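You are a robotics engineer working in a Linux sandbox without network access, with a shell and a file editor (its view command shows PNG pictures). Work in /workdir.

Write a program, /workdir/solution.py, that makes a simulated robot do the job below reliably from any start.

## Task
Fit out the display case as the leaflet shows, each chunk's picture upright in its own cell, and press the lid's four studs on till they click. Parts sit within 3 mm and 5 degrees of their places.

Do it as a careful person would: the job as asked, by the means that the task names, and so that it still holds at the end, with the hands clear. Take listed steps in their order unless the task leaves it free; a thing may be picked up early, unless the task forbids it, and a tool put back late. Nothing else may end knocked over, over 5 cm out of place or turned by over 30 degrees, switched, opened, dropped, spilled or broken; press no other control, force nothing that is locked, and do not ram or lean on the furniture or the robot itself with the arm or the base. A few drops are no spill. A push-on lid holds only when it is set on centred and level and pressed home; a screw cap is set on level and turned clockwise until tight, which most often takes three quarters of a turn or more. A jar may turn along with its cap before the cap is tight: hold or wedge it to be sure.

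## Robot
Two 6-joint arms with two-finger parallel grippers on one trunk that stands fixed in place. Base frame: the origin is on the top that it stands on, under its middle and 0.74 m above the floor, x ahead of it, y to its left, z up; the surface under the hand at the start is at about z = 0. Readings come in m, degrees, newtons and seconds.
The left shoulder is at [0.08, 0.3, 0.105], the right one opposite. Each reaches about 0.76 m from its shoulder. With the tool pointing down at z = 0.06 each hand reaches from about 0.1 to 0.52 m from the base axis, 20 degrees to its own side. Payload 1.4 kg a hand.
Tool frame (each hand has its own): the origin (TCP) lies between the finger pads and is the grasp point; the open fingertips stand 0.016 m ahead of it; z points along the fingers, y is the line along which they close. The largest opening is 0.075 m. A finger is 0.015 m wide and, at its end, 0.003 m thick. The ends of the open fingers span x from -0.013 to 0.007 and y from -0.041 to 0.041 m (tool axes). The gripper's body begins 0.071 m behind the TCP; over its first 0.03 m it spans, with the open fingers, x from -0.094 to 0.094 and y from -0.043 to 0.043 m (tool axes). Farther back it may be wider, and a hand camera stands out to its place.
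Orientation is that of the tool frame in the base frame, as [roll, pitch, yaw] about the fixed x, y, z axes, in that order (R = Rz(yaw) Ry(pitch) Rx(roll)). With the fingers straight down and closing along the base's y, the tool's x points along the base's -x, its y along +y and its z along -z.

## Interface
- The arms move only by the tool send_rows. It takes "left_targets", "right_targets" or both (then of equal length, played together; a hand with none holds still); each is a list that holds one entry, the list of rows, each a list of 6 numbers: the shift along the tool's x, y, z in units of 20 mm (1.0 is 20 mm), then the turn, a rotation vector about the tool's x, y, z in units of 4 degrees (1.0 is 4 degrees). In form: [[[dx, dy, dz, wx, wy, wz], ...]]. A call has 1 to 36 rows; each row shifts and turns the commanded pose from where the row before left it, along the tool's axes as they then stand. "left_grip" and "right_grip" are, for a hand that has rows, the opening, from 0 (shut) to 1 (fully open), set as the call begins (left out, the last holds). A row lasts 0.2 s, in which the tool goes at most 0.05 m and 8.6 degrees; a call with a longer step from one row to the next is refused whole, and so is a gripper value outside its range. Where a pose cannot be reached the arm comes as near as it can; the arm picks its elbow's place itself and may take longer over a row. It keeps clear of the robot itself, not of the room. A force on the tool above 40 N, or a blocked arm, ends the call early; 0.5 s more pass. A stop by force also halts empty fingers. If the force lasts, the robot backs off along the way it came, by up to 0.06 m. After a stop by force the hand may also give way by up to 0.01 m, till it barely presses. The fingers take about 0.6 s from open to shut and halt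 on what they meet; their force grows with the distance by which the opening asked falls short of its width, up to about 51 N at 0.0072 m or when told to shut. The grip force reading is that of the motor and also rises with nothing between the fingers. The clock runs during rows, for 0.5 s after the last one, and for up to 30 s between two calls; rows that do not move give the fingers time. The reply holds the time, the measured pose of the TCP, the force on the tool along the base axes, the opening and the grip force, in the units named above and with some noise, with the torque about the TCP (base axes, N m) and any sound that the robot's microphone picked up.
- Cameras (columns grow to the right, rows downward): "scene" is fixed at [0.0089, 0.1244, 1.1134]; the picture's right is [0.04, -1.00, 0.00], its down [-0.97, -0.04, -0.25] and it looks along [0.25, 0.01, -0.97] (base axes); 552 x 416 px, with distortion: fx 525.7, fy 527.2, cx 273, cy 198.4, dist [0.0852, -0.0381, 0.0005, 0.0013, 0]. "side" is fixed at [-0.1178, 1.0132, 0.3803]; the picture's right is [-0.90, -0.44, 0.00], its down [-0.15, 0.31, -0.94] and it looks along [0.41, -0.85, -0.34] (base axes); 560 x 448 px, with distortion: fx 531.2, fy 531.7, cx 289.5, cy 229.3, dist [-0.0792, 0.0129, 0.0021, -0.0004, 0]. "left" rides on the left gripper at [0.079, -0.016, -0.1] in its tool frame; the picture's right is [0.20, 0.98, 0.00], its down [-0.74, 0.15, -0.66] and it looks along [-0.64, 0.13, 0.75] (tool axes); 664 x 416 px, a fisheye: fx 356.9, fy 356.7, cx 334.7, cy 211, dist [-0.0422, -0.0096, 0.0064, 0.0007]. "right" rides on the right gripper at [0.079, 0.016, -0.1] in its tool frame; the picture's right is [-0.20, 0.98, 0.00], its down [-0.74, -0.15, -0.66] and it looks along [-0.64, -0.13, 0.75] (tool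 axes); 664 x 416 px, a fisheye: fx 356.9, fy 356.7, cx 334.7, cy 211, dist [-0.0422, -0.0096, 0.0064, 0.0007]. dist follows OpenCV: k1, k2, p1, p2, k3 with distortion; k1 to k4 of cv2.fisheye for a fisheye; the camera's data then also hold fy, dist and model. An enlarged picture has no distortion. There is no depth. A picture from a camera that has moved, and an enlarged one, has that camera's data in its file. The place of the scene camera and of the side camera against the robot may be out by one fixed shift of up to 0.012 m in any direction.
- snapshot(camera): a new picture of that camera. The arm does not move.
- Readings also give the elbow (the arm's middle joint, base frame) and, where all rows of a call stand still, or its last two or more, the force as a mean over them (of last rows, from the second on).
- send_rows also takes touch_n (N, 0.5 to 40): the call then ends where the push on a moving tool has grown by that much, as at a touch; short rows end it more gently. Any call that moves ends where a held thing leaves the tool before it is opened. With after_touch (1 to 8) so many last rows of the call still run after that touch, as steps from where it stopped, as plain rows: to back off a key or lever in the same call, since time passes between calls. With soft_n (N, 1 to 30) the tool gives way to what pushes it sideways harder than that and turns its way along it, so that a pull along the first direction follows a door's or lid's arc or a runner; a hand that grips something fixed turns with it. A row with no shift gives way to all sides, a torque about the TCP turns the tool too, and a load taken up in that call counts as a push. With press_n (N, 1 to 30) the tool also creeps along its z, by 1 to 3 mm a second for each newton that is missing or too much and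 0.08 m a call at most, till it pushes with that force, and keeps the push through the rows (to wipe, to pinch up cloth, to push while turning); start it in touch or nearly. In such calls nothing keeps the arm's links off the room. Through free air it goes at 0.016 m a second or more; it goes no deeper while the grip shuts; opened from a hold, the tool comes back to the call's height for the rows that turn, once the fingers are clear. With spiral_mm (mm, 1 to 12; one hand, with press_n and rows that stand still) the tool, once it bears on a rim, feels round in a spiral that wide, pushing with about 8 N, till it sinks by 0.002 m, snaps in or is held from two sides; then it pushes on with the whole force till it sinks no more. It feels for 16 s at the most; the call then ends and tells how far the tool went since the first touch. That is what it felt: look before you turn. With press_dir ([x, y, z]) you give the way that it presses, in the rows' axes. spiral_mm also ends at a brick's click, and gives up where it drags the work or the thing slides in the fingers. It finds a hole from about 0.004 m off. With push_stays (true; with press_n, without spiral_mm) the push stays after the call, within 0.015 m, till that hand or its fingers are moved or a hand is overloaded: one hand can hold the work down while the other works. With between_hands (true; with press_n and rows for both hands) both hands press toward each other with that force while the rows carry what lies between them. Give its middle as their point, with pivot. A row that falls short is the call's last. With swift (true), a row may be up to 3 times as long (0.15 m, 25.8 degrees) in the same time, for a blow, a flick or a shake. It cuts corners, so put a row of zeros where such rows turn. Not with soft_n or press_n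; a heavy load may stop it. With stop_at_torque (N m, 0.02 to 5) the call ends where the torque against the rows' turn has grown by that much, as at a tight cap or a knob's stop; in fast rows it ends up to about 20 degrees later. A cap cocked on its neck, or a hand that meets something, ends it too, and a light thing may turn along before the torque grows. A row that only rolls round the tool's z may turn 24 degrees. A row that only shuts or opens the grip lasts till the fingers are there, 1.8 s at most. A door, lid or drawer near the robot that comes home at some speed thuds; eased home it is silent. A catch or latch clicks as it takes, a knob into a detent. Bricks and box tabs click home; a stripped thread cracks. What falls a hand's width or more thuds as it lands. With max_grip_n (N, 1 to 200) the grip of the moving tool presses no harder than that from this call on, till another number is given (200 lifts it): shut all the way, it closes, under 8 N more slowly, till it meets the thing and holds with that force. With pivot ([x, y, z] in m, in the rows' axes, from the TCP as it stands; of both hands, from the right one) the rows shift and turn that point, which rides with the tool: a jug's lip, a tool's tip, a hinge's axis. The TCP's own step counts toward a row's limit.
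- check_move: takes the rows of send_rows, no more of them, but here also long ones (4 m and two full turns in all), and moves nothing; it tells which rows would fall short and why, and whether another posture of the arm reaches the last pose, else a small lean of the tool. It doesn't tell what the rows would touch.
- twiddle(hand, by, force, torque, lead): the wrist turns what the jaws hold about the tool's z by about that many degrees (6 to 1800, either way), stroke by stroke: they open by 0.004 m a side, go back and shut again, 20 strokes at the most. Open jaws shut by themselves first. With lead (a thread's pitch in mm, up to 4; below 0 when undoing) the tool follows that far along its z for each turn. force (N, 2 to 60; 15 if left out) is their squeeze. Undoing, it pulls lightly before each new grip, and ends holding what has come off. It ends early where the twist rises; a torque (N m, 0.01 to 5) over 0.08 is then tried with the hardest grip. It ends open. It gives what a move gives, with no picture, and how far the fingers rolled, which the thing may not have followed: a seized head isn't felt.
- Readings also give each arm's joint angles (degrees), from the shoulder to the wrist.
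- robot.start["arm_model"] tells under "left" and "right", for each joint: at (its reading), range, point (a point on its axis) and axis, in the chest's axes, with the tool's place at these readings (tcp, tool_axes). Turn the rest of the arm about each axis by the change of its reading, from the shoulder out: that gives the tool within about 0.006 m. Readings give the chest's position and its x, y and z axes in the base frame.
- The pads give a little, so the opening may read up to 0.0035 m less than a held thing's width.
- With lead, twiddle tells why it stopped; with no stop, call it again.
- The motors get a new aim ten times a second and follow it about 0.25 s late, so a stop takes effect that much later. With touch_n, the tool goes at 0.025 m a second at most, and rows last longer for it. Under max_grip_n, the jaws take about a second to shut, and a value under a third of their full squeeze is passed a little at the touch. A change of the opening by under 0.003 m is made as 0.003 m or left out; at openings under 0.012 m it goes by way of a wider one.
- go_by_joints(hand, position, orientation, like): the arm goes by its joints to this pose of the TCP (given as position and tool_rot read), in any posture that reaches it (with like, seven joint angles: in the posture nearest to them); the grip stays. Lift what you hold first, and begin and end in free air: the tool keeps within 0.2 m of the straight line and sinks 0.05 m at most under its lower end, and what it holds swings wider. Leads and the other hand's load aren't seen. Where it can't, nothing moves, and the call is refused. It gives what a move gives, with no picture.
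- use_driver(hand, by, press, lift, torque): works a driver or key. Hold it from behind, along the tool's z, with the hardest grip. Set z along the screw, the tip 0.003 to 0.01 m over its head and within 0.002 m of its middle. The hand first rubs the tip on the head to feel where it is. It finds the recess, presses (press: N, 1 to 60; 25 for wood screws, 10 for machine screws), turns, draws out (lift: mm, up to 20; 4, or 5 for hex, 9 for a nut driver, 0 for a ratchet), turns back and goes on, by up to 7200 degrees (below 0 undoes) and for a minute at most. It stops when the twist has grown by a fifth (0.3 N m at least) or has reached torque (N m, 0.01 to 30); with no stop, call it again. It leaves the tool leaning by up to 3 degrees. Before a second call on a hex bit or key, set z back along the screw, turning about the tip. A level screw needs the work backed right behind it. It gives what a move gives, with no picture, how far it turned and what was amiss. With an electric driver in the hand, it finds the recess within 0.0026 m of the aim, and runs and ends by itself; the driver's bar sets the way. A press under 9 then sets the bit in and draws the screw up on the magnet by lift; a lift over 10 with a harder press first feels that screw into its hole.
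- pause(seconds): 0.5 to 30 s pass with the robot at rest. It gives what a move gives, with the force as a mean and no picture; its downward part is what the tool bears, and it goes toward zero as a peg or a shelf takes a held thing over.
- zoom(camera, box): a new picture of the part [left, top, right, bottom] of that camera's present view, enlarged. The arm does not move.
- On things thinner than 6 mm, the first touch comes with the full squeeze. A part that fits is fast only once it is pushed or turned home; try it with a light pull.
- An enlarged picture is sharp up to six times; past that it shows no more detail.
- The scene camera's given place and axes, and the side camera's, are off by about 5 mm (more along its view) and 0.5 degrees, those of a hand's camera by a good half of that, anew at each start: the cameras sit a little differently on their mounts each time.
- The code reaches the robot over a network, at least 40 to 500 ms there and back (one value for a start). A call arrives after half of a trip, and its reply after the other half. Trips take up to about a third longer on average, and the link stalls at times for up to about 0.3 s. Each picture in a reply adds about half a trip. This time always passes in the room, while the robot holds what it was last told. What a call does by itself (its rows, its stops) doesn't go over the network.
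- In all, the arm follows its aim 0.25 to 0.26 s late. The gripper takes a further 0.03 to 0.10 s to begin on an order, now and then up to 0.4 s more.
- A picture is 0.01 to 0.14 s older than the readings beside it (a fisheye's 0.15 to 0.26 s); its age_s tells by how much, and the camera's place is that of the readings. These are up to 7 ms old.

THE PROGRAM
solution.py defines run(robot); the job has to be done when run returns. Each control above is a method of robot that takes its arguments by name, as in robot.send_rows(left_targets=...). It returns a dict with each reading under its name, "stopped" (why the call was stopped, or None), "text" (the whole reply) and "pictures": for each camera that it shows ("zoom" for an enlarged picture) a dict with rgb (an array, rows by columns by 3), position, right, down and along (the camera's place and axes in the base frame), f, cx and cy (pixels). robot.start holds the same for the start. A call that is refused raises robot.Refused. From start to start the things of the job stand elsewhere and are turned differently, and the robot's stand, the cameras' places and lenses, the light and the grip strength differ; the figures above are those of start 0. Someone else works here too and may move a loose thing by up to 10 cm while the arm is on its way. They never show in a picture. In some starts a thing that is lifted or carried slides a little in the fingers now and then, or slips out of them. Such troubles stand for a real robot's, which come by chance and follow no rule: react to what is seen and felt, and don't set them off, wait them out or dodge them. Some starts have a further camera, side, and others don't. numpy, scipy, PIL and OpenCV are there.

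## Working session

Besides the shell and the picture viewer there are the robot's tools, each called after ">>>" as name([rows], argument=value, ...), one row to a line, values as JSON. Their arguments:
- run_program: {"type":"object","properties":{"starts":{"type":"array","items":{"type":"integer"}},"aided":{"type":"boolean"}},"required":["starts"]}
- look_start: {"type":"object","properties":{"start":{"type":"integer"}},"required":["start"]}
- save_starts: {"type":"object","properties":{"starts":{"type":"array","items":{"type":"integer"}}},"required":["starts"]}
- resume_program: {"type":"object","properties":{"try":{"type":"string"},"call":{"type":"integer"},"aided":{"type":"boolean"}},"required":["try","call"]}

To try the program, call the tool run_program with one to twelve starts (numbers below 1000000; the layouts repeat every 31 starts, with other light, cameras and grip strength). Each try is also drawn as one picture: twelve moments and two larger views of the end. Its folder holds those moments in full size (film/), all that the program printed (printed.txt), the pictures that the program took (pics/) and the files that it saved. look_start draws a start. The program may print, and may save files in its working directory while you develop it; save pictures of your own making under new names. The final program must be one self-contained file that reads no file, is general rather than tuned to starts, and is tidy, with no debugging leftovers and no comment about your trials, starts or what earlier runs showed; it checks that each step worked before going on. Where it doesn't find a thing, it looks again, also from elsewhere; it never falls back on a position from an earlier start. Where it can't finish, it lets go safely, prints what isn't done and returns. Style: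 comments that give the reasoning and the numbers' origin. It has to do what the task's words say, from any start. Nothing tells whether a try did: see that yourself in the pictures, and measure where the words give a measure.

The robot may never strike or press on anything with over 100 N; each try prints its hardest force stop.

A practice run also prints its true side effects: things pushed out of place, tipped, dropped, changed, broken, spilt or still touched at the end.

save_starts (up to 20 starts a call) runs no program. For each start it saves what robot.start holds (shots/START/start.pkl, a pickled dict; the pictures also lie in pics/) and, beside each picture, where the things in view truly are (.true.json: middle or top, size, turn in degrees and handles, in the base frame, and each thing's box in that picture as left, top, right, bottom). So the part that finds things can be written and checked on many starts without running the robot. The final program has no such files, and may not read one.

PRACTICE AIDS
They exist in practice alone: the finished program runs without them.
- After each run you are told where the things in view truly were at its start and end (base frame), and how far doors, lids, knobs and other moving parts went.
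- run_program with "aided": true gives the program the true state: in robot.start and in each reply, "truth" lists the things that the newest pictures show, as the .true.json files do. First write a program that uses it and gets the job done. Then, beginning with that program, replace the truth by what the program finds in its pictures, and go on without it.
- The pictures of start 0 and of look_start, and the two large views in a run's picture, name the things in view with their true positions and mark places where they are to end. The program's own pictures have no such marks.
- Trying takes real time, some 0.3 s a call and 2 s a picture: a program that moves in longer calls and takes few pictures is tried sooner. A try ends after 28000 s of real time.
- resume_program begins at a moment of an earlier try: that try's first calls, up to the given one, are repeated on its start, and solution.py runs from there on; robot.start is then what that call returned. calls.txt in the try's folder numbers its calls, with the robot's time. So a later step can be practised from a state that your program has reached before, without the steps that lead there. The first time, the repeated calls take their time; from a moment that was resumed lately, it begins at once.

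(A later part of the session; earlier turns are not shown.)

```bash
cd /workdir && ls && cat build.sh && wc -l src/*.py && grep -n "push_costs" src/*.py
```

```text
__pycache__
batch.py
build.sh
c1.py
c2.py
c3.py
c4.py
c5.py
cal1.py
cal2.py
cal3.py
cal4.py
cal5.py
cal6.py
cal7.py
cal8.py
cal9.py
calib.py
ch.py
ch2.py
ch3.py
ch4.py
ch5.py
cmp.py
cn.sh
crop.py
dev.py
ed.py
ev.sh
exp
f0.py
f1.py
f2.py
f3.py
f4.py
fake.py
fits.py
g1.py
g2.py
g3.py
jolt.py
jolt2.py
k1.py
k2.py
k3.py
k4.py
k5.py
k6.py
k7.py
k8.py
k9.py
l1.py
l2.py
l3.py
l4.py
l5.py
l6.py
lg.sh
m1.py
m2.py
mont.py
op.py
ortho.py
pics
q.py
q2.py
q3.py
q4.py
q5.py
q6.py
q7.py
q8.py
q9.py
refit.py
reg.pkl
reg.py
resume.json
rsv.py
runs
shots
sm.sh
sol_e5_039.py
solution.py
src
src_bak24
src_bak32
src_bak39
src_bak43
src_bak52
src_bak53
st.py
start0
stiff.py
studfit.py
t1.py
t2.py
t3.py
t4.py
t5.py
t6.py
t7.py
t8.py
t9.py
tab.py
th.py
v
why.py
#!/bin/bash
# build.sh final | exp-name
cd /workdir
if [ "$1" = final ]; then cat src/*.py | grep -v '^ *trace(' > ${2:-solution.py}; python -m py_compile ${2:-solution.py}
else cat src/*.py exp/trace.py exp/$1.py > solution.py; python -m py_compile solution.py; fi
     9 src/00_head.py
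   105 src/10_geom.py
    83 src/20_picture.py
   216 src/30_shapes.py
   273 src/40_models.py
   170 src/45_find.py
    61 src/50_kin.py
    70 src/55_hand.py
    89 src/60_belief.py
   222 src/65_arm.py
   462 src/70_room.py
   244 src/80_parts.py
   809 src/90_job.py
  2813 total
src/80_parts.py:230:    push_costs = (((upright.grips @ [-0.0445, 0, -0.2, 1])[:, :2] / 0.03) ** 2).sum(1)
src/90_job.py:157:                each = np.tile(each.reshape(len(part.seats), -1), len(part.seats)) + part.push_costs
src/90_job.py:616:        costs = np.array([self.rate(stud, arm, tools, stud.depth, 0) + 3 * stud.lie.costs + stud.push_costs for arm in self.arms])
```

```bash
cd /workdir && cat src/80_parts.py
```

```text
# ---------------------------------------------------------------- the parts and the ways to hold them

HALF_TURN = standing(0, 0, np.pi)
BOTH_WAYS = [(0, 0), (180, 0)]


def grip_set(yaws, tilts, tip_height, contact=(-0.5, 10.5), offsets=(0,)):
    """Tool poses over the spot where a part lies, and a cost for each; yaws are (degrees, cost) pairs. The hand only ever
    tilts about the line along which it closes, so the pads stay upright. The pads' point contact (x, z in mm) lies over
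    the part's middle, or by an offset nearer the camera; the fingers' lowest corner is at tip_height."""
    grips, costs = [], []
    for (yaw, cost), tilt, offset in itertools.product(yaws, tilts, offsets):
        R = about(1, np.pi - tilt * DEG)
        lowest = min((R @ [x, 0, 15.5])[2] for x in (FINGER_EDGE, -5.5))
        place = np.array([-offset - (R @ [contact[0], 0, contact[1]])[0], 0, tip_height - lowest]) * MM
        grips.append(standing(0, 0, yaw * DEG) @ pose(place, R))
        costs.append(cost + (tilt / 22) ** 2 + abs(abs(offset) - abs(offsets[0])) / 50)
    return np.array(grips), np.array(costs)


def taking_over(held, grips):
    """The cost of each of these grips, on a part that the other hand holds with the grip held, for being near that hand."""
    balls = hand_balls("left", 0.03)
    points = balls[:, :3] @ grips[:, :3, :3].transpose(0, 2, 1) + grips[:, None, :3, 3]
    room = (hand_shape(0.044).clearance(held, points) - balls[:, 3]).min(1)
    return np.where(room > 8 * MM, 2 * np.maximum(1 - room / 0.03, 0), np.inf)


class Lie:
    """A way in which a part may lie: turned by R and showing this shape. grips are tool poses in the part's frame,
    width is the range of what the fingers then close on, and opening what they come with."""

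    def __init__(self, shape, width, opening, grips, costs, R=np.eye(3)):
        self.shape, self.width, self.opening, self.costs, self.T = shape, width, opening, costs, shape.resting(R)
        self.grips = inverse(self.T) @ grips


class Tipped(Lie):
    """A round part on its side (90 degrees), on its bevel (135) or on its head (180)."""

    def __init__(self, shape, angle, width, opening):
        R, yaws = about(1, angle * DEG), [(yaw, 0) for yaw in range(0, 360, 30 if angle == 180 else 180)]
        tip_height = carry(shape.resting(R), shape.middle)[2] / MM - 6.2
        super().__init__(shape, width, opening, *grip_set(yaws, range(-35, 56, 5), tip_height, (1, 12.5)), R)

    def every_way(self, spot):
        return [(spot @ standing(0, 0, yaw * DEG) @ self.T, self, 15 * DEG) for yaw in range(0, 360, 45)]

    def rolled(self, grip):
        """The hand can tilt over by 75 degrees without meeting the table; let go so, the part topples on to its next face."""
        ways = [self.shape.resting(self.T[:3, :3] @ turn(angle * DEG * grip[:3, 1])) for angle in (-75, 75)]
        return min(ways, key=lambda T: 2 * lean_of(T) - lean_of(T @ grip))

    def can_roll(self, grip):
        T = self.rolled(grip) @ grip
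        return -36 < np.arctan2(-T[2, 0], -T[2, 2]) / DEG < 51


class Cornered(Lie):
    """A round part in a tight or far spot, from which a hand that may come from any side, and also lean sideways,
    can lift it into the open."""

    def __init__(self, usual, width, opening):
        plain, costs = grip_set([(yaw, 0) for yaw in range(0, 360, 15)], range(-35, 56, 5), 1.5, (-1, 11))
        leans = np.array([0, -10, 10, -18, 18, -25, 25]) * DEG      # any more, and the upper finger misses a stud
        grips = [pose((opening / 2 + 3 * MM) * abs(np.sin(lean)) * UP, turn(np.cross(grip[:3, 1], UP) * lean)) @ grip
                 for lean in leans for grip in plain]
        costs = np.add.outer((leans / (15 * DEG)) ** 2, costs / 2).ravel()
        super().__init__(usual.shape, width, opening, np.array(grips), costs, usual.T[:3, :3])
        self.usual = usual


class Part(Thing):
    """A thing to be fitted. seats are its allowed poses on its site, the case or a pin; depth is how far it goes straight
    down into them. gives tells how far closing fingers may shift it (mm) and turn it about each axis (degrees)."""

    symmetric, gives, tolerance = True, (1.0, 0.7, 0.7, 1.0), np.array([6, 6, 9]) * MM

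    def __init__(self, name, site, seat):
        super().__init__(site.belief, name, self.upright.shape)
        self.site, self.seat, self.lie, self.fitted = site, seat, self.upright, False

    @property
    def seats(self):
        return [self.seat, self.seat @ HALF_TURN][:1 + self.symmetric]

    def homes(self):
        return [self.site.T @ self.seat] * self.handled

    def ways_to_take(self):
        """Each time a lie, an opening and a cost. Where there is little room, the fingers may come barely open."""
        return [(self.lie, self.lie.opening, 0), (self.lie, self.lie.width[1] + MM, 3)]

    def settle_in(self, planned):
        """Closing fingers draw a part to their middle and may turn it a little."""
        self.local = shifted(self.local, [0, -carry(self.local, self.shape.middle)[1], 0])
        self.loosen(self.gives[0] * MM, np.array(self.gives[1:]) * DEG)

    def correct(self, change):
        turns = not isinstance(self.shape, Turned)      # a round part's turn is mine to choose
        super().correct(change * [1, 1, 1, 1, 1, turns])


def divider_lies(shape, tip_height, offset, flat_shape, flat_offsets):
    """A divider is held by its faces. When it lies flat it can only be taken by its edges, beside its notches."""
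    by_faces = grip_set(BOTH_WAYS, range(-30, 36, 5), tip_height, offsets=[offset])
    by_edges = grip_set(BOTH_WAYS, range(-20, 21, 10), 0.6, (0.7, 13), np.outer(flat_offsets, [1, -1]).ravel())
    return Lie(shape, (3 * MM, 8 * MM), 0.02, *by_faces), Lie(flat_shape, (0.025, 0.031), 0.044, *by_edges, about(0, np.pi / 2))


class Divider(Part):
    depth, enough, pitch, vague, yaws = 0.036, 0.45, 3 * MM, 2, np.arange(0, 180, 3) * DEG

    def __init__(self, name, case, seat, rack, groove):
        super().__init__(name, case, seat)
        self.rack, self.groove, self.reach = rack, groove, self.shape.high[0] + 0.015
        self.reset(rack, groove, spread([1.0 * MM, 0.3 * MM, 0.3 * MM], [1.0 * DEG, 0.1 * DEG, 0.2 * DEG]))

    def homes(self):
        return super().homes() + [self.rack.T @ self.groove]

    def slats(self, picture, area, half_width, level):
        stencil = functools.partial(slat_stencil, self.shape.high[0] / MM, half_width)
        return sweep(picture, stencil, level, self.reach, self.pitch, self.yaws, area)

    def guesses(self, picture, area):
        return self.slats(picture, area, 4, DIVIDER_HEIGHT)

    def fallen_spots(self, picture, area):
        return self.slats(picture, area, 13, 6 * MM)

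    def lies_at(self, spot):
        return [(spot @ way @ self.flat.T, self.flat, 2 * DEG) for way in (np.eye(4), HALF_TURN)]

    def settle_in(self, planned):
        super().settle_in(planned)
        if self.lie is self.upright:        # its faces lie on the pads
            self.assume(self.parent, planned, [0.1, 0.3 * MM, 0.1], [0.5 * DEG, 1.0, 0.3 * DEG])
        else:
            self.loosen(0, [4 * DEG, DEG, DEG])


class LongDivider(Divider):
    # Held between the middle notch and the next.
    upright, flat = divider_lies(LONG_DIVIDER, 12, -18, LONG_FLAT, (22, 48, 92, 120))


class ShortDivider(Divider):
    # Held off its middle, so that the fingers end up beside the long divider.
    upright, flat = divider_lies(SHORT_DIVIDER, 14, 27, SHORT_FLAT, (30, 15, 52))


class RoundPart(Part):
    def ways_to_take(self):
        if isinstance(self.lie, Cornered):
            self.lie = self.lie.usual
        opening = self.any_width[1] + 3.5 * MM if self.lie is self.upright else self.lie.opening
        return super().ways_to_take() + [(Cornered(self.lie, self.any_width, opening), opening, 3.5)]

    def fallen_spots(self, picture, area):
        return Thing.guesses(self, picture, area)

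    def lies_at(self, spot):
        return [(spot, self.upright, 1.0), (spot @ self.on_head.T, self.on_head, 1.0), *self.on_side.every_way(spot)]


class ChunkPart(RoundPart):
    stencil, level, reach, pitch, enough, symmetric = staticmethod(chunk_stencil), 0.01, 0.027, 3 * MM, 0.45, False
    depth, gives, tolerance = 0.036, (1.5, 1.5, 1.5, 7.0), np.array([1.9, 1.9, 5]) * MM
    on_side, on_head = (Tipped(LUMP, angle, (0.025, 0.039), 0.054) for angle in (90, 180))
    any_width = 0.018, 0.042
    favour = 1.0        # if its picture shows, that settles it

    def __init__(self, colour, case, seat):
        # Its flattest sides are those above and below the picture.
        grips = grip_set(BOTH_WAYS + [(90, 0.5), (270, 0.5)], range(-30, 51, 5), 4, (-2.5, 8))
        self.upright = Lie(Chunk(colour), (0.025, 0.039), 0.052, *grips)
        super().__init__(f"{colour} chunk", case, seat)

    def guesses(self, picture, area):
        return [standing(*picture.on_level(uv, CHUNK_HEIGHT)[:2], yaw)
                for _, colour, uv, yaw in chunks_in(picture, *area.ravel()) if colour == self.upright.shape.colour]

    def fallen_spots(self, picture, area):
        """Among other things it is no lump on the mat, but its picture may show."""
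        near = inverse(picture.T) @ standing(*self.T[:2, 3])
        T, _ = self.upright.shape.search(picture, near, 0.13, np.arange(0, 360, 12) * DEG)
        return [picture.T @ T] + super().fallen_spots(picture, area)

    def confirm(self, picture):
        """On its side, its outline is the same either way round; the end that faces the camera is painted or not."""
        if self.lie is self.on_side:
            near_end = CHUNK_HEIGHT * ((inverse(self.T) @ picture.T)[2, 3] > CHUNK_HEIGHT / 2)
            tints = tint(picture.sample(picture.pixel(carry(self.T, level_grid(8, MM, near_end)))))
            if (length(tints.std((0, 1))) > 0.18) != (near_end > 0):
                self.rest_at(self.T @ pose(CHUNK_HEIGHT * UP, about(0, np.pi)), 3 * MM, 5 * DEG)


def shows_brass(picture, T, shape):
    return brass_like(tint(picture.sample(picture.pixel(carry(T, shape.spread_points(0.6, 4 * MM)))))).mean() > 0.2


class LidPart(Part):
    stencil, level, reach, pitch, enough, depth = staticmethod(brass_stencil), 0.0135, 0.024, 2 * MM, 0.4, 0.03
    least = 60
    upright = Lie(LID, (0.017, 0.024), 0.04, *grip_set([(yaw, 0) for yaw in range(0, 360, 30)], range(-10, 41, 5), 7))

    def guesses(self, picture, area):
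        for knob in super().guesses(picture, area):
            yaw, haze = lid_yaw(picture, knob[:3, 3])
            if haze > 0.2:
                yield knob @ standing(0, 0, yaw)

    fallen_spots = guesses

    def lies_at(self, spot):
        return [(spot, self.upright, 3 * DEG)]

    def could_be(self, picture, T, share, others):
        """The bare case has much the same outline, but no knob."""
        return shows_brass(picture, T, LID.knob)


class Stud(RoundPart):
    stencil, level, reach, pitch, enough, depth = staticmethod(brass_stencil), 0.008, 0.024, 2 * MM, 0.45, 0.02
    upright = Lie(STUD, (0.012, 0.018), 0.032, *grip_set([(yaw, 0) for yaw in range(0, 360, 15)], range(-30, 56, 5), 4))
    on_side, on_bevel, on_head = (Tipped(STUD, angle, (0.012, 0.018), 0.032) for angle in (90, 135, 180))
    any_width = 0.012, 0.022
    # Unless the wrist is right over the stud, a push winds up its soft joints, and at the click they kick the case.
    push_costs = (((upright.grips @ [-0.0445, 0, -0.2, 1])[:, :2] / 0.03) ** 2).sum(1)

    @property
    def seats(self):
        return [self.seat @ standing(0, 0, yaw * DEG) for yaw in range(0, 360, 15)]

    def lies_at(self, spot):
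        return super().lies_at(spot) + self.on_bevel.every_way(spot)

    def could_be(self, picture, T, share, others):
        """So small an outline also fits many a corner of other things, but a stud is brassy and stands by itself."""
        alone = all(shape.clearance(place, carry(T, STUD.middle[None]))[0] > 0.012 for shape, place in others)
        return shows_brass(picture, T, STUD) and (self.handled or (alone and (picture.camera == "scene" or share > 0.75)))
```

```bash
cd /workdir && sed -n 1,420p src/90_job.py
```

```text
# ---------------------------------------------------------------- the job

DETOUR = 2.5        # the cost of putting a part down and taking it anew; a hand tilted by 22 degrees costs 1
BEARS = 9           # newtons; an upward force on a hand beyond this is more than its joints' friction

# How a divider is threaded in: one end is dipped and rubbed till it finds its slot; pushed to that slot's back, it sets
# the other end right. Key rows: number, shift lengthwise, each end's height over the rim (mm), how widely each is rubbed.
THREADING = np.array([(0, 0, 6, 6, 0, 0), (4, 2.5, 2, 12, 0, 0), (9, 2.5, -2, 9, 0.3, 0), (15, 2.5, -3, 8, 1, 0),
                      (24, 2.5, -4, 7, 1, 0), (28, 2, -7, 6, 0.3, 0), (35, -3, -7, 6, 0.3, 0), (38, -3.5, -7, 2, 0, 0),
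                      (43, -4, -7, -2, 0, 0.3), (49, -4, -7, -3, 0, 1), (58, -4, -7, -4, 0, 1), (64, -1, -8, -8, 0, 0)])


class Job(Room):
    def __init__(self, robot):
        super().__init__(robot)
        self.case = case = Case(self.belief, "case", None)
        self.leaflet, self.rack = Leaflet(self.belief, "leaflet", LEAFLET), Rack(self.belief, "rack", None)
        self.dividers = [LongDivider("long divider", case, pose(FLOOR * UP), self.rack, RACK_SEATS[0])]
        self.dividers += [ShortDivider(f"short divider {k}", case, standing(x * CELL_PITCH, 0, np.pi / 2, FLOOR),
                                       self.rack, RACK_SEATS[k]) for k, x in enumerate((0, -1, 1), 1)]
        self.chunks = [ChunkPart(colour, case, standing((k % 4 - 1.5) * CELL_PITCH, (0.5 - k // 4) * ROW_PITCH, 0, FLOOR))
                       for k, colour in enumerate(CHUNKS)]
        self.lid, self.studs = LidPart("lid", case, pose(RIM * UP)), []
        for k, place in enumerate(PINS, 1):
            pin = Pin(self.belief, "pin", PIN)
            pin.reset(case, pose(place), spread(0.2 * MM, 0.1 * DEG))
            self.studs.append(Stud(f"stud {k}", pin, pose(LID_THICKNESS * UP)))
        self.parts = self.dividers + self.chunks + [self.lid] + self.studs      # in the leaflet's order
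        self.regroup()
        self.things = [self.case, self.leaflet, self.rack] + self.parts
        self.front_known = False

    def regroup(self):
        """A divider that is not being dealt with counts as a part of the rack or case that it stands in."""
        for holder, shape in (self.rack, rack_shape), (self.case, case_shape):
            holder.shape = shape([(d.shape, d.local) for d in self.dividers if d.parent is holder and not d.known])

    # ---- finding things

    def survey(self):
        picture = self.overview()
        self.search([thing for thing in self.things if thing not in self.dividers], picture)
        if self.case.known:
            self.read_nameplate(picture)

    def search(self, wanted, picture, area=TABLE):
        """Find these things in a picture and, as long as any is missing, through the hands' cameras."""
        unseen = from_above(picture, 0, 0.03, np.clip(area, *self.mat))[0].reshape(-1, 3)
        for _ in range(15):
            wanted = [thing for thing in wanted if not self.find(thing, picture, area)]
            if not wanted or not len(unseen):
                break
            picture, shown = self.look_from_elsewhere(unseen)
            if picture is None:
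                break
            self.take_bearings(picture, wanted)
            unseen = unseen[~shown]
        return not wanted

    def take_bearings(self, picture, missing):
        """A hand's camera may be degrees off. The known things in its view set it right, lest they be taken for missing ones."""
        for thing in [self.case, self.rack] + self.chunks + self.studs:
            if thing.known and thing.parent is self.belief and thing not in missing:
                picture.T, points = self.cameras[picture.camera].T, carry(thing.T, thing.shape.spread_points(1, 0.03))
                covered = self.hidden(picture.camera, points, self.solids([thing], self.arms))
                if (picture.inside(picture.pixel(points), 20) & ~covered).mean() > (0.3 if thing is self.case else 0.7):
                    self.measure(thing, picture, spread(0.2 * MM, 0))

    def read_nameplate(self, picture):
        """Settle which long side is the front, if either shows well: the brass plate is yellower than the wood beside it."""
        picture.T, eye = self.cameras[picture.camera].T, (inverse(self.case.T) @ picture.T)[:3, 3]
        side = np.sign(eye[1])
        x = np.r_[np.arange(-38, 39, 2), np.arange(55, 94, 2), np.arange(-93, -54, 2)]
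        points = carry(self.case.T, box(x, [72 * side], (14, 17, 20)))
        uv = picture.pixel(points)
        shows = picture.inside(uv) & ~self.hidden(picture.camera, points, self.solids([self.case], self.arms))
        plate = np.repeat(np.abs(x) < 45, 3)
        if unit(eye - [0, 0.072 * side, 0])[1] * side < 0.3 or min(shows[plate].mean(), shows[~plate].mean()) < 0.3:
            return
        blue = tint(picture.sample(uv))[:, 1]
        yellower = np.median(blue[shows & ~plate]) - np.median(blue[shows & plate])
        trace("nameplate", picture.camera, side, yellower)
        self.front_known = yellower > 0.25 or abs(yellower) < 0.08
        if self.front_known and (yellower > 0.25) == (side > 0):
            self.case.local = self.case.local @ HALF_TURN
            self.belief.loosen(self.case, np.zeros((6, 6)), [-1, -1, 1, -1, -1, 1])

    def find_front(self):
        points = box(range(-75, 76, 15), (-72, 72), (17,))
        for _ in range(4):
            if self.front_known:
                return
            picture, shown = self.look_from_elsewhere(carry(self.case.T, points), np.outer(np.sign(points[:, 1]), self.case.T[:3, 1]))
            if picture is None:
                break
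            if self.track(self.case, picture):
                self.read_nameplate(picture)
                points = points[~shown]
            else:
                self.find_again(self.case)
        if not self.front_known:
            raise Setback("the nameplate was not seen")

    def track(self, thing, picture):
        """Measure a thing where it is expected, or else a good way around there."""
        slacks = (spread([size, size, 0], [0, 0, size / thing.shape.radius]) for size in (0.3 * MM, 8 * MM))
        return self.measure(thing, picture, *(in_own_axes(thing.T, slack) for slack in slacks))

    def find_again(self, thing):
        """Look for a thing that is not where it was: nearby first, then all over the table."""
        near = thing.surroundings()
        corners = block(near[:, 0], near[:, 1], (0, 0.04))
        for arm in self.arms:
            if not arm.load:
                self.park(arm, np.vstack([circle(share * (0.15 + thing.reach), 0) for share in (0.1, 0.25, 0.4, 0.6, 1)]) + thing.T[:3, 3])
        if not self.search([thing], self.close_up("scene", corners), near) and not self.search([thing], self.sharp_scene()):
            thing.handled = thing in self.parts         # something may have knocked it over
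            raise Setback(f"the {thing.name} was not found")

    def sight(self, thing, picture):
        """Measure a thing on the table from the hand. If it has been moved, find it and have the step planned anew."""
        expected = thing.T
        if not self.track(thing, picture) and not self.find(thing, picture, thing.surroundings()):
            self.find_again(thing)
            raise Setback(f"the {thing.name} was not where it had been")
        self.expect(thing, expected)

    def expect(self, thing, T):
        change = apart(T, thing.T)
        if length(change[:3]) > 0.025 or length(change[3:]) > 25 * DEG:
            raise Setback(f"the {thing.name} was not where it had been")

    # ---- choosing hand and grip

    def rate(self, part, arm, T, rise, gap):
        """For each of these tool poses, the cost of holding the part there and of getting there from above."""
        cost = arm.strain(T) + arm.strain(over(T, rise)) + arm.strain(shifted(T, rise * UP)) / 9
        able = np.flatnonzero(np.isfinite(cost))
        checks = [(T, 0.3 * MM, 3 * MM), (over(T, rise), 3 * MM, 0.02)]
        if isinstance(part.lie, Cornered):      # a little higher, the table no longer counts as the nearest thing
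            checks.append((shifted(T, 0.01 * UP), 0, 0.011))
        for poses, least, plenty in checks if len(able) else ():
            room = self.clearance(arm, joints_for(arm.side, poses[able]), gap, without=[part], beside=[])
            cost[able] += np.where(room > least, 2 * np.maximum(1 - room / plenty, 0) ** 2, np.inf)
        return cost

    def rise_of(self, part):
        return part.depth if part.handled else 0.02 if part.shape.radius > 0.05 else 0.004

    def seat_costs(self, part):
        """For each hand and each grip on the upright part, the cost of bringing it to its seat."""
        lie, costs = part.upright, []
        for arm in self.arms:
            seats = [part.seat] if part in self.studs else part.seats
            each = np.array([self.rate(part, arm, part.site.T @ seat @ lie.grips, part.depth, lie.width[1] + MM) for seat in seats])
            if part in self.studs:      # round, so any grip at the same tilt serves for all
                each = np.tile(each.reshape(len(part.seats), -1), len(part.seats)) + part.push_costs
            costs.append(each.min(0) + 0.5 * lie.costs)
        return np.array(costs)

    def onward_costs(self, part):
        """For each hand and each grip on a part as it lies, the cost of going on from there."""
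        if isinstance(part.lie, Cornered):
            return np.zeros((2, len(part.lie.grips)))
        if isinstance(part.lie, Tipped):
            return np.array([[0 if part.lie.can_roll(grip) else np.inf for grip in part.lie.grips]] * 2)
        seating = self.seat_costs(part)
        if part.lie is part.upright:
            return seating
        passing = [(taking_over(grip, part.upright.grips) + part.upright.costs).min() for grip in part.lie.grips]
        return passing + np.minimum(seating.min(1, keepdims=True)[::-1], DETOUR)        # the other hand then fits it

    def plan(self, part, aside):
        """The hand, grip and opening to take a part with and, if it is to go aside or cannot well go on from there,
        the pose on the table to bring it to first: from there it is taken anew, by either hand. None if no grip fits."""
        best, least = None, np.inf
        for lie, opening, cost in part.ways_to_take():
            if cost < least:
                taking = np.array([self.rate(part, arm, part.T @ lie.grips, self.rise_of(part), opening) for arm in self.arms]) + lie.costs
                if cost + taking.min() < least:
                    best, least = (lie, opening, taking), cost + taking.min()
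        if not best:
            return None
        lie, opening, taking = best
        part.lie = lie
        onward = self.onward_costs(part)
        direct = taking + (np.inf if aside else onward)
        relay = direct.min() > taking.min() + DETOUR and self.relay(
            part, (lie.T @ lie.grips, taking), (lie.T @ lie.grips, onward + lie.costs), direct.min() - DETOUR)
        if not relay and np.isinf(direct.min()):
            raise Setback(f"no hand can bring the {part.name} any further")
        k, g, spot = relay or (*np.unravel_index(direct.argmin(), direct.shape), None)
        trace("plan", part.name, "at", part.T[:3, 3], "taking %.2f direct %.2f" % (taking[k, g], direct.min()), self.arms[k].side, "tilt %.0f" % (180 - lean_of(part.T @ lie.grips[g]) / DEG), None if spot is None else spot[:2, 3])
        return self.arms[k], lie.grips[g], opening, spot @ lie.T if relay else None

    def relay(self, part, leaving, retaking, bound=np.inf):
        """The cheapest hand, grip and spot on the mat to leave a part at for taking it anew, if any is under the bound.
        Each of the two is given as tool poses over the spot, and their costs so far for each hand."""
        if np.isinf(leaving[1].min() + retaking[1].min()):
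            return None
        spots, crowding = self.free_spots(part)
        rough, best = crowding.copy(), None
        for grips, costs in leaving, retaking:
            useful = costs < costs.min() + 1.0
            rough += np.hstack([arm.strain(spots[:, None] @ grips[some]) + cost[some]
                                for arm, some, cost in zip(self.arms, useful, costs)]).min(1)
        for count, s in enumerate(np.argsort(rough)[:150]):
            if rough[s] >= bound or (count > 8 and bound < rough[s] + 0.5):
                break
            first, second = (costs + [self.rate(part, arm, spots[s] @ grips, 0.02, part.lie.opening) for arm in self.arms]
                             for grips, costs in (leaving, retaking))
            if first.min() + second.min() + crowding[s] < bound:
                bound, best = first.min() + second.min() + crowding[s], (*np.unravel_index(first.argmin(), first.shape), spots[s])
        return best

    def free_spots(self, part):
        """Poses on the mat where a part could be put down, and a cost for being near other things or far off."""
        turns = range(0, 360, 30) if part not in self.studs else range(0, 360, 45)
        spots = np.array([standing(x, y, yaw * DEG) for x in np.arange(0.15, 0.5, 0.035)
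                          for y in np.arange(-0.49, 0.6, 0.035) for yaw in turns])
        way = np.linalg.norm(spots[:, None, :2, 3] - [part.T[:2, 3], self.case.T[:2, 3]], axis=2)
        foot = np.unique((carry(part.lie.T, part.shape.spread_points(1, 0.035)) * [1, 1, 0]).round(6), axis=0) + 2 * MM * UP
        points = foot @ spots[:, :3, :3].transpose(0, 2, 1) + spots[:, None, :3, 3]
        room = np.minimum(points[..., :2] - self.mat[0], self.mat[1] - points[..., :2]).min((1, 2))
        for shape, T in self.solids([part]):
            near = (room > 0.02) & (np.linalg.norm(spots[:, :3, 3] - carry(T, shape.middle), axis=1) < shape.radius + part.shape.radius + 0.05)
            room[near] = np.minimum(room[near], shape.clearance(T, points[near]).min(1))
        free = room > 0.02
        return spots[free], (np.maximum(1 - room / 0.05, 0) + 0.5 * way.sum(1))[free]

    # ---- taking, handing over and putting down

    def take(self, arm, part, grip, opening):
        lie, rise = part.lie, self.rise_of(part)
        self.travel(arm, joints_for(arm.side, over(part.T @ grip, rise)), opening)
        self.sight_part(arm, part)
        # A second look with the fingertips just above the part leaves only a short way to go blind.
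        T = part.T @ grip
        clear = carry(lie.T, part.shape.corners)[:, 2].max() + 8 * MM - ((lie.T @ grip)[2, 3] - 0.016)
        near = shifted(T, min(rise, clear) * UP + max(clear - rise, 0) * T[:3, 2] / T[2, 2])
        arm.move(near)
        self.sight_part(arm, part)
        if part in self.studs:
            self.track(part, self.close_up(arm.side, carry(part.T, STUD.corners)))
        T = part.T @ grip
        arm.move(shifted(T, min(rise, clear) * UP), T, step=0.008)
        held = self.close_on(arm, part, lie, grip)
        arm.withdraw(rise)
        if not held:
            raise Setback(f"the fingers missed the {part.name}")

    def close_on(self, arm, part, lie, grip):
        """Shut the fingers on a part. If they do not meet it, they open again."""
        T, opening = part.T @ grip, arm.gap
        if arm.bearing < BEARS and length(apart(arm.T, T)[:3]) > 1.2 * MM:
            arm.move(T)
        for _ in range(4):
            if arm.bearing > BEARS:     # the fingertips have come down on the mat
                arm.move(shifted(arm.T, 1.5 * MM * UP))
        trace("at grasp", apart(arm.T, T) / U_)
        arm.grip(0)
        part.handled = True
        if not lie.width[0] - 2 * MM < arm.gap < lie.width[1] + 2 * MM:
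            arm.grip(opening)
            self.belief.loosen(part, in_own_axes(part.T, spread([5 * MM, 5 * MM, 0], [0, 0, 0.1])))
            return False
        part.ride_on(arm)
        arm.load, part.lie, part.shape, part.fitted = part, lie, lie.shape, False
        part.settle_in(inverse(grip))
        return True

    def sight_part(self, arm, part):
        picture = self.picture(arm.side)
        if part.parent is not self.belief:
            self.sight(self.rack if part.parent is self.rack else self.case, picture)
        self.sight(part, picture)
        if part.in_doubt:       # from afar, the ways in which a part may lie look much alike
            T = part.T
            if part in self.studs:
                picture = self.close_up(arm.side, carry(T, STUD.spread_points(1.8)))
            self.choose(part, [(picture, *guess) for guess in [(T, part.lie, DEG), *part.lies_at(T @ inverse(part.lie.T))]])
            part.in_doubt = False
            self.expect(part, T)

    def see_load(self, arm, picture):
        """Measure how the part lies in the hand, where it may have slid. Where the fingers hide it, their gap must do."""
        part = arm.load
        if arm.has_lost_load():
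            raise Setback(f"the {part.name} has slipped from the hand")
        own = adjoint(inverse(part.local))
        self.measure(part, picture, *(own @ spread(np.array([size, 0.1, size]) * MM, np.array([0.1, 1.2 * size, 0.1]) * DEG) @ own.T
                                      for size in (0.5, 4)))
        trace("in hand", part.name, as_six(part.local) / U_)

    def put_down(self, arm, rest):
        part = arm.load
        self.travel(arm, joints_for(arm.side, over(rest @ inverse(part.local), 0.02)))
        self.see_load(arm, self.picture(arm.side))
        T = rest @ inverse(part.local)
        arm.move(shifted(T, 0.02 * UP), shifted(T, 3 * MM * UP), step=0.008, free=False)
        self.press(arm, 2)
        arm.grip(part.lie.opening)
        arm.load, off = None, apart(rest, part.T) * [1, 1, 0, 0, 0, 1]
        part.rest_at(advanced(rest, off), 2 * MM, 2 * MM / part.shape.radius)
        part.known = part.lie is part.upright
        arm.withdraw(0.02)

    def set_aside(self, arm):
        """Put down what a hand holds where it can best go on to its seat; a tipped part is rolled over, if it can be."""
        part, grip = arm.load, inverse(arm.load.local)
        only_this = np.array([[0 if one is arm else np.inf] for one in self.arms])
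        retaking = part.upright.grips, np.minimum(self.seat_costs(part), 20) + part.upright.costs
        rests = [part.lie.rolled(grip)] * 3 if isinstance(part.lie, Tipped) else []
        for rest in rests + [part.lie.T] * 3:
            jutting = max(MM - carry(rest @ grip, finger_corners(part.lie.opening, 1)[0])[:, 2].min(), 0)
            relay = self.relay(part, (shifted(rest @ grip, (jutting + MM) * UP)[None], only_this), retaking)
            if relay and self.may_go(arm, relay[2] @ rest @ grip):
                return self.put_down(arm, relay[2] @ rest)
        raise Setback(f"there is no spot to put the {part.name} on")

    def drag_clear(self, part):
        """Draw a part that lies too close to something for any grip into the open, under the shut fingertips."""
        lie, height = part.lie, carry(part.lie.T, part.shape.corners)[:, 2].max() * UP
        costs = np.array([self.rate(part, arm, shifted(part.T, height) @ lie.grips, 0.03, 0) + 3 * lie.costs for arm in self.arms])
        k, g = np.unravel_index(costs.argmin(), costs.shape)
        if np.isinf(costs[k, g]):       # half hidden and from afar, it may have seemed to lie where it does not
            picture, _ = self.look_from_elsewhere(carry(part.T, part.shape.corners))
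            part.known = picture is not None and self.find(part, picture, part.surroundings())
            raise Setback(f"no hand can reach the {part.name}")
        arm, in_doubt = self.arms[k], part.in_doubt
        self.travel(arm, joints_for(arm.side, over(shifted(part.T, height) @ lie.grips[g], 0.03)), lie.opening)
        self.sight_part(arm, part)
        if in_doubt:            # seen from close by, it may turn out to have room after all
            return
        ways = np.vstack([circle(far * MM, 0, 16) for far in (5, 10, 15, 22, 30)])
        points = carry(part.T, part.shape.spread_points(1)) + ways[:, None] + 0.014 * UP
        room = np.min([np.minimum(shape.clearance(T, points), 0.02) for shape, T in self.solids([part])], 0)
        way = ways[np.argmin(((0.02 - room) ** 2).mean(1))]
        T = shifted(part.T, height) @ lie.grips[g]
        arm.move(shifted(T, 0.03 * UP), shifted(T, 4 * MM * UP), step=0.008, gap=0)
        self.press(arm, 2)
        self.press(arm, 2, arm.commands_near([shifted(arm.T, share * way) for share in np.linspace(0.1, 1.1, 12)]))
        trace("dragged", way / MM, apart(T, arm.T) / U_)
        part.rest_at(shifted(part.T, way), 0.01, 0.2)
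        part.known = False
        arm.withdraw(0.03)

    def meeting(self, giver):
        """A pose in the air to hold a part out in, and the grip with which the other hand is to take it there."""
        part, taker, back = giver.load, self.other(giver), pose(-0.08 * UP)
        draws = np.random.default_rng(0).uniform([0.18, -0.15, 0.13, -np.pi, -0.9, -1.5], [0.48, 0.15, 0.3, np.pi, 0.9, 1.5], (20000, 6))
        poses = np.tile(np.eye(4), (len(draws), 1, 1))
        poses[:, :3, 3], poses[:, :3, :3] = draws[:, :3], about(2, draws[:, 3]) @ about(1, draws[:, 4]) @ about(0, draws[:, 5])

        def cost(arm, T):       # a camera that looks down sees the part against the mat
            return arm.strain(T) + arm.strain(T @ back) + 2 * (T @ arm.camera.local)[..., 2, 2]

        giving = cost(giver, poses @ inverse(part.local)) + 3 * draws[:, 2]
        poses, giving, grips = poses[np.argsort(giving)[:2000]], np.sort(giving)[:2000], part.upright.grips
        seating = np.minimum(self.seat_costs(part)[self.arms.index(taker)], 2 * DETOUR) + part.upright.costs
        costs = giving[:, None] + cost(taker, poses[:, None] @ grips) + seating + taking_over(inverse(part.local), grips)
        for index in np.argsort(costs, None)[:min(600, np.isfinite(costs).sum())]:
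            T, grip = poses[index // len(grips)], grips[index % len(grips)]
            gives, takes = joints_for(giver.side, T @ inverse(part.local)), joints_for(taker.side, T @ grip @ [np.eye(4), back])
            if (self.clearance(taker, takes, part.upright.opening, without=[part], beside=giver.solids(gives)) > [0.007, 0.02]).all():
                if self.clearance(giver, gives[None], giver.gap, (part, part.local), beside=[])[0] > 0.025:
                    trace("meeting", costs.ravel()[index], as_six(T) / U_, gives / DEG, takes[0] / DEG)
                    return gives, takes[1], grip
        raise Setback(f"the hands cannot meet to pass the {part.name}")

    def hand_over(self, giver):
        """Pass a divider that is held by its edges to the other hand, which takes it by its faces."""
        part, taker = giver.load, self.other(giver)
        gives, waits, grip = self.meeting(giver)
        self.travel(giver, gives)
        self.see_load(giver, self.picture(giver.side))
        self.travel(taker, waits, 0.03)
        try:
            for back in 0.06, 0.035, 0:
                if not self.measure(part, self.picture(taker.side), spread(0.5 * MM, 0.5 * DEG), spread(3 * MM, 3 * DEG)):
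                    giver.shunned.append(gives)
                    raise Setback(f"the {taker.side} hand did not see the {part.name}")
                taker.move(part.T @ grip @ pose(-max(back, 0.03) * UP), part.T @ grip @ pose(-back * UP), step=0.008)
            if not self.close_on(taker, part, part.upright, grip):
                raise Setback(f"the fingers missed the {part.name}")
            giver.load = None
            giver.grip(part.flat.opening)
        finally:
            free = taker if giver.load else giver
            free.move(free.T @ pose(-0.07 * UP))
        return taker

    def take_up(self, part, aside=False):
        """Take a part or, if the plan says so, bring it to a better spot."""
        plan = self.plan(part, aside)
        if not plan:
            return self.drag_clear(part)
        arm, grip, opening, rest = plan
        T = np.array([at @ grip for at in (part.T, rest) if at is not None])
        if self.may_go(arm, *T, *over(T, self.rise_of(part))):
            self.take(arm, part, grip, opening)
            if rest is not None:
                self.put_down(arm, rest)

    def fetch(self, part):
        """Get a part into a hand that can bring it to its seat."""
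        for _ in range(24):
            arm = self.hand_of(part)
            if arm in self.arms and part.lie is part.upright:
                return arm
            if arm in self.arms and part in self.dividers:
                return self.hand_over(arm)
            if arm in self.arms:
                self.set_aside(arm)
            if not part.known:
                self.find_again(part)
            self.take_up(part)
        raise Setback(f"no grip on the {part.name} served")

    # ---- fitting
```

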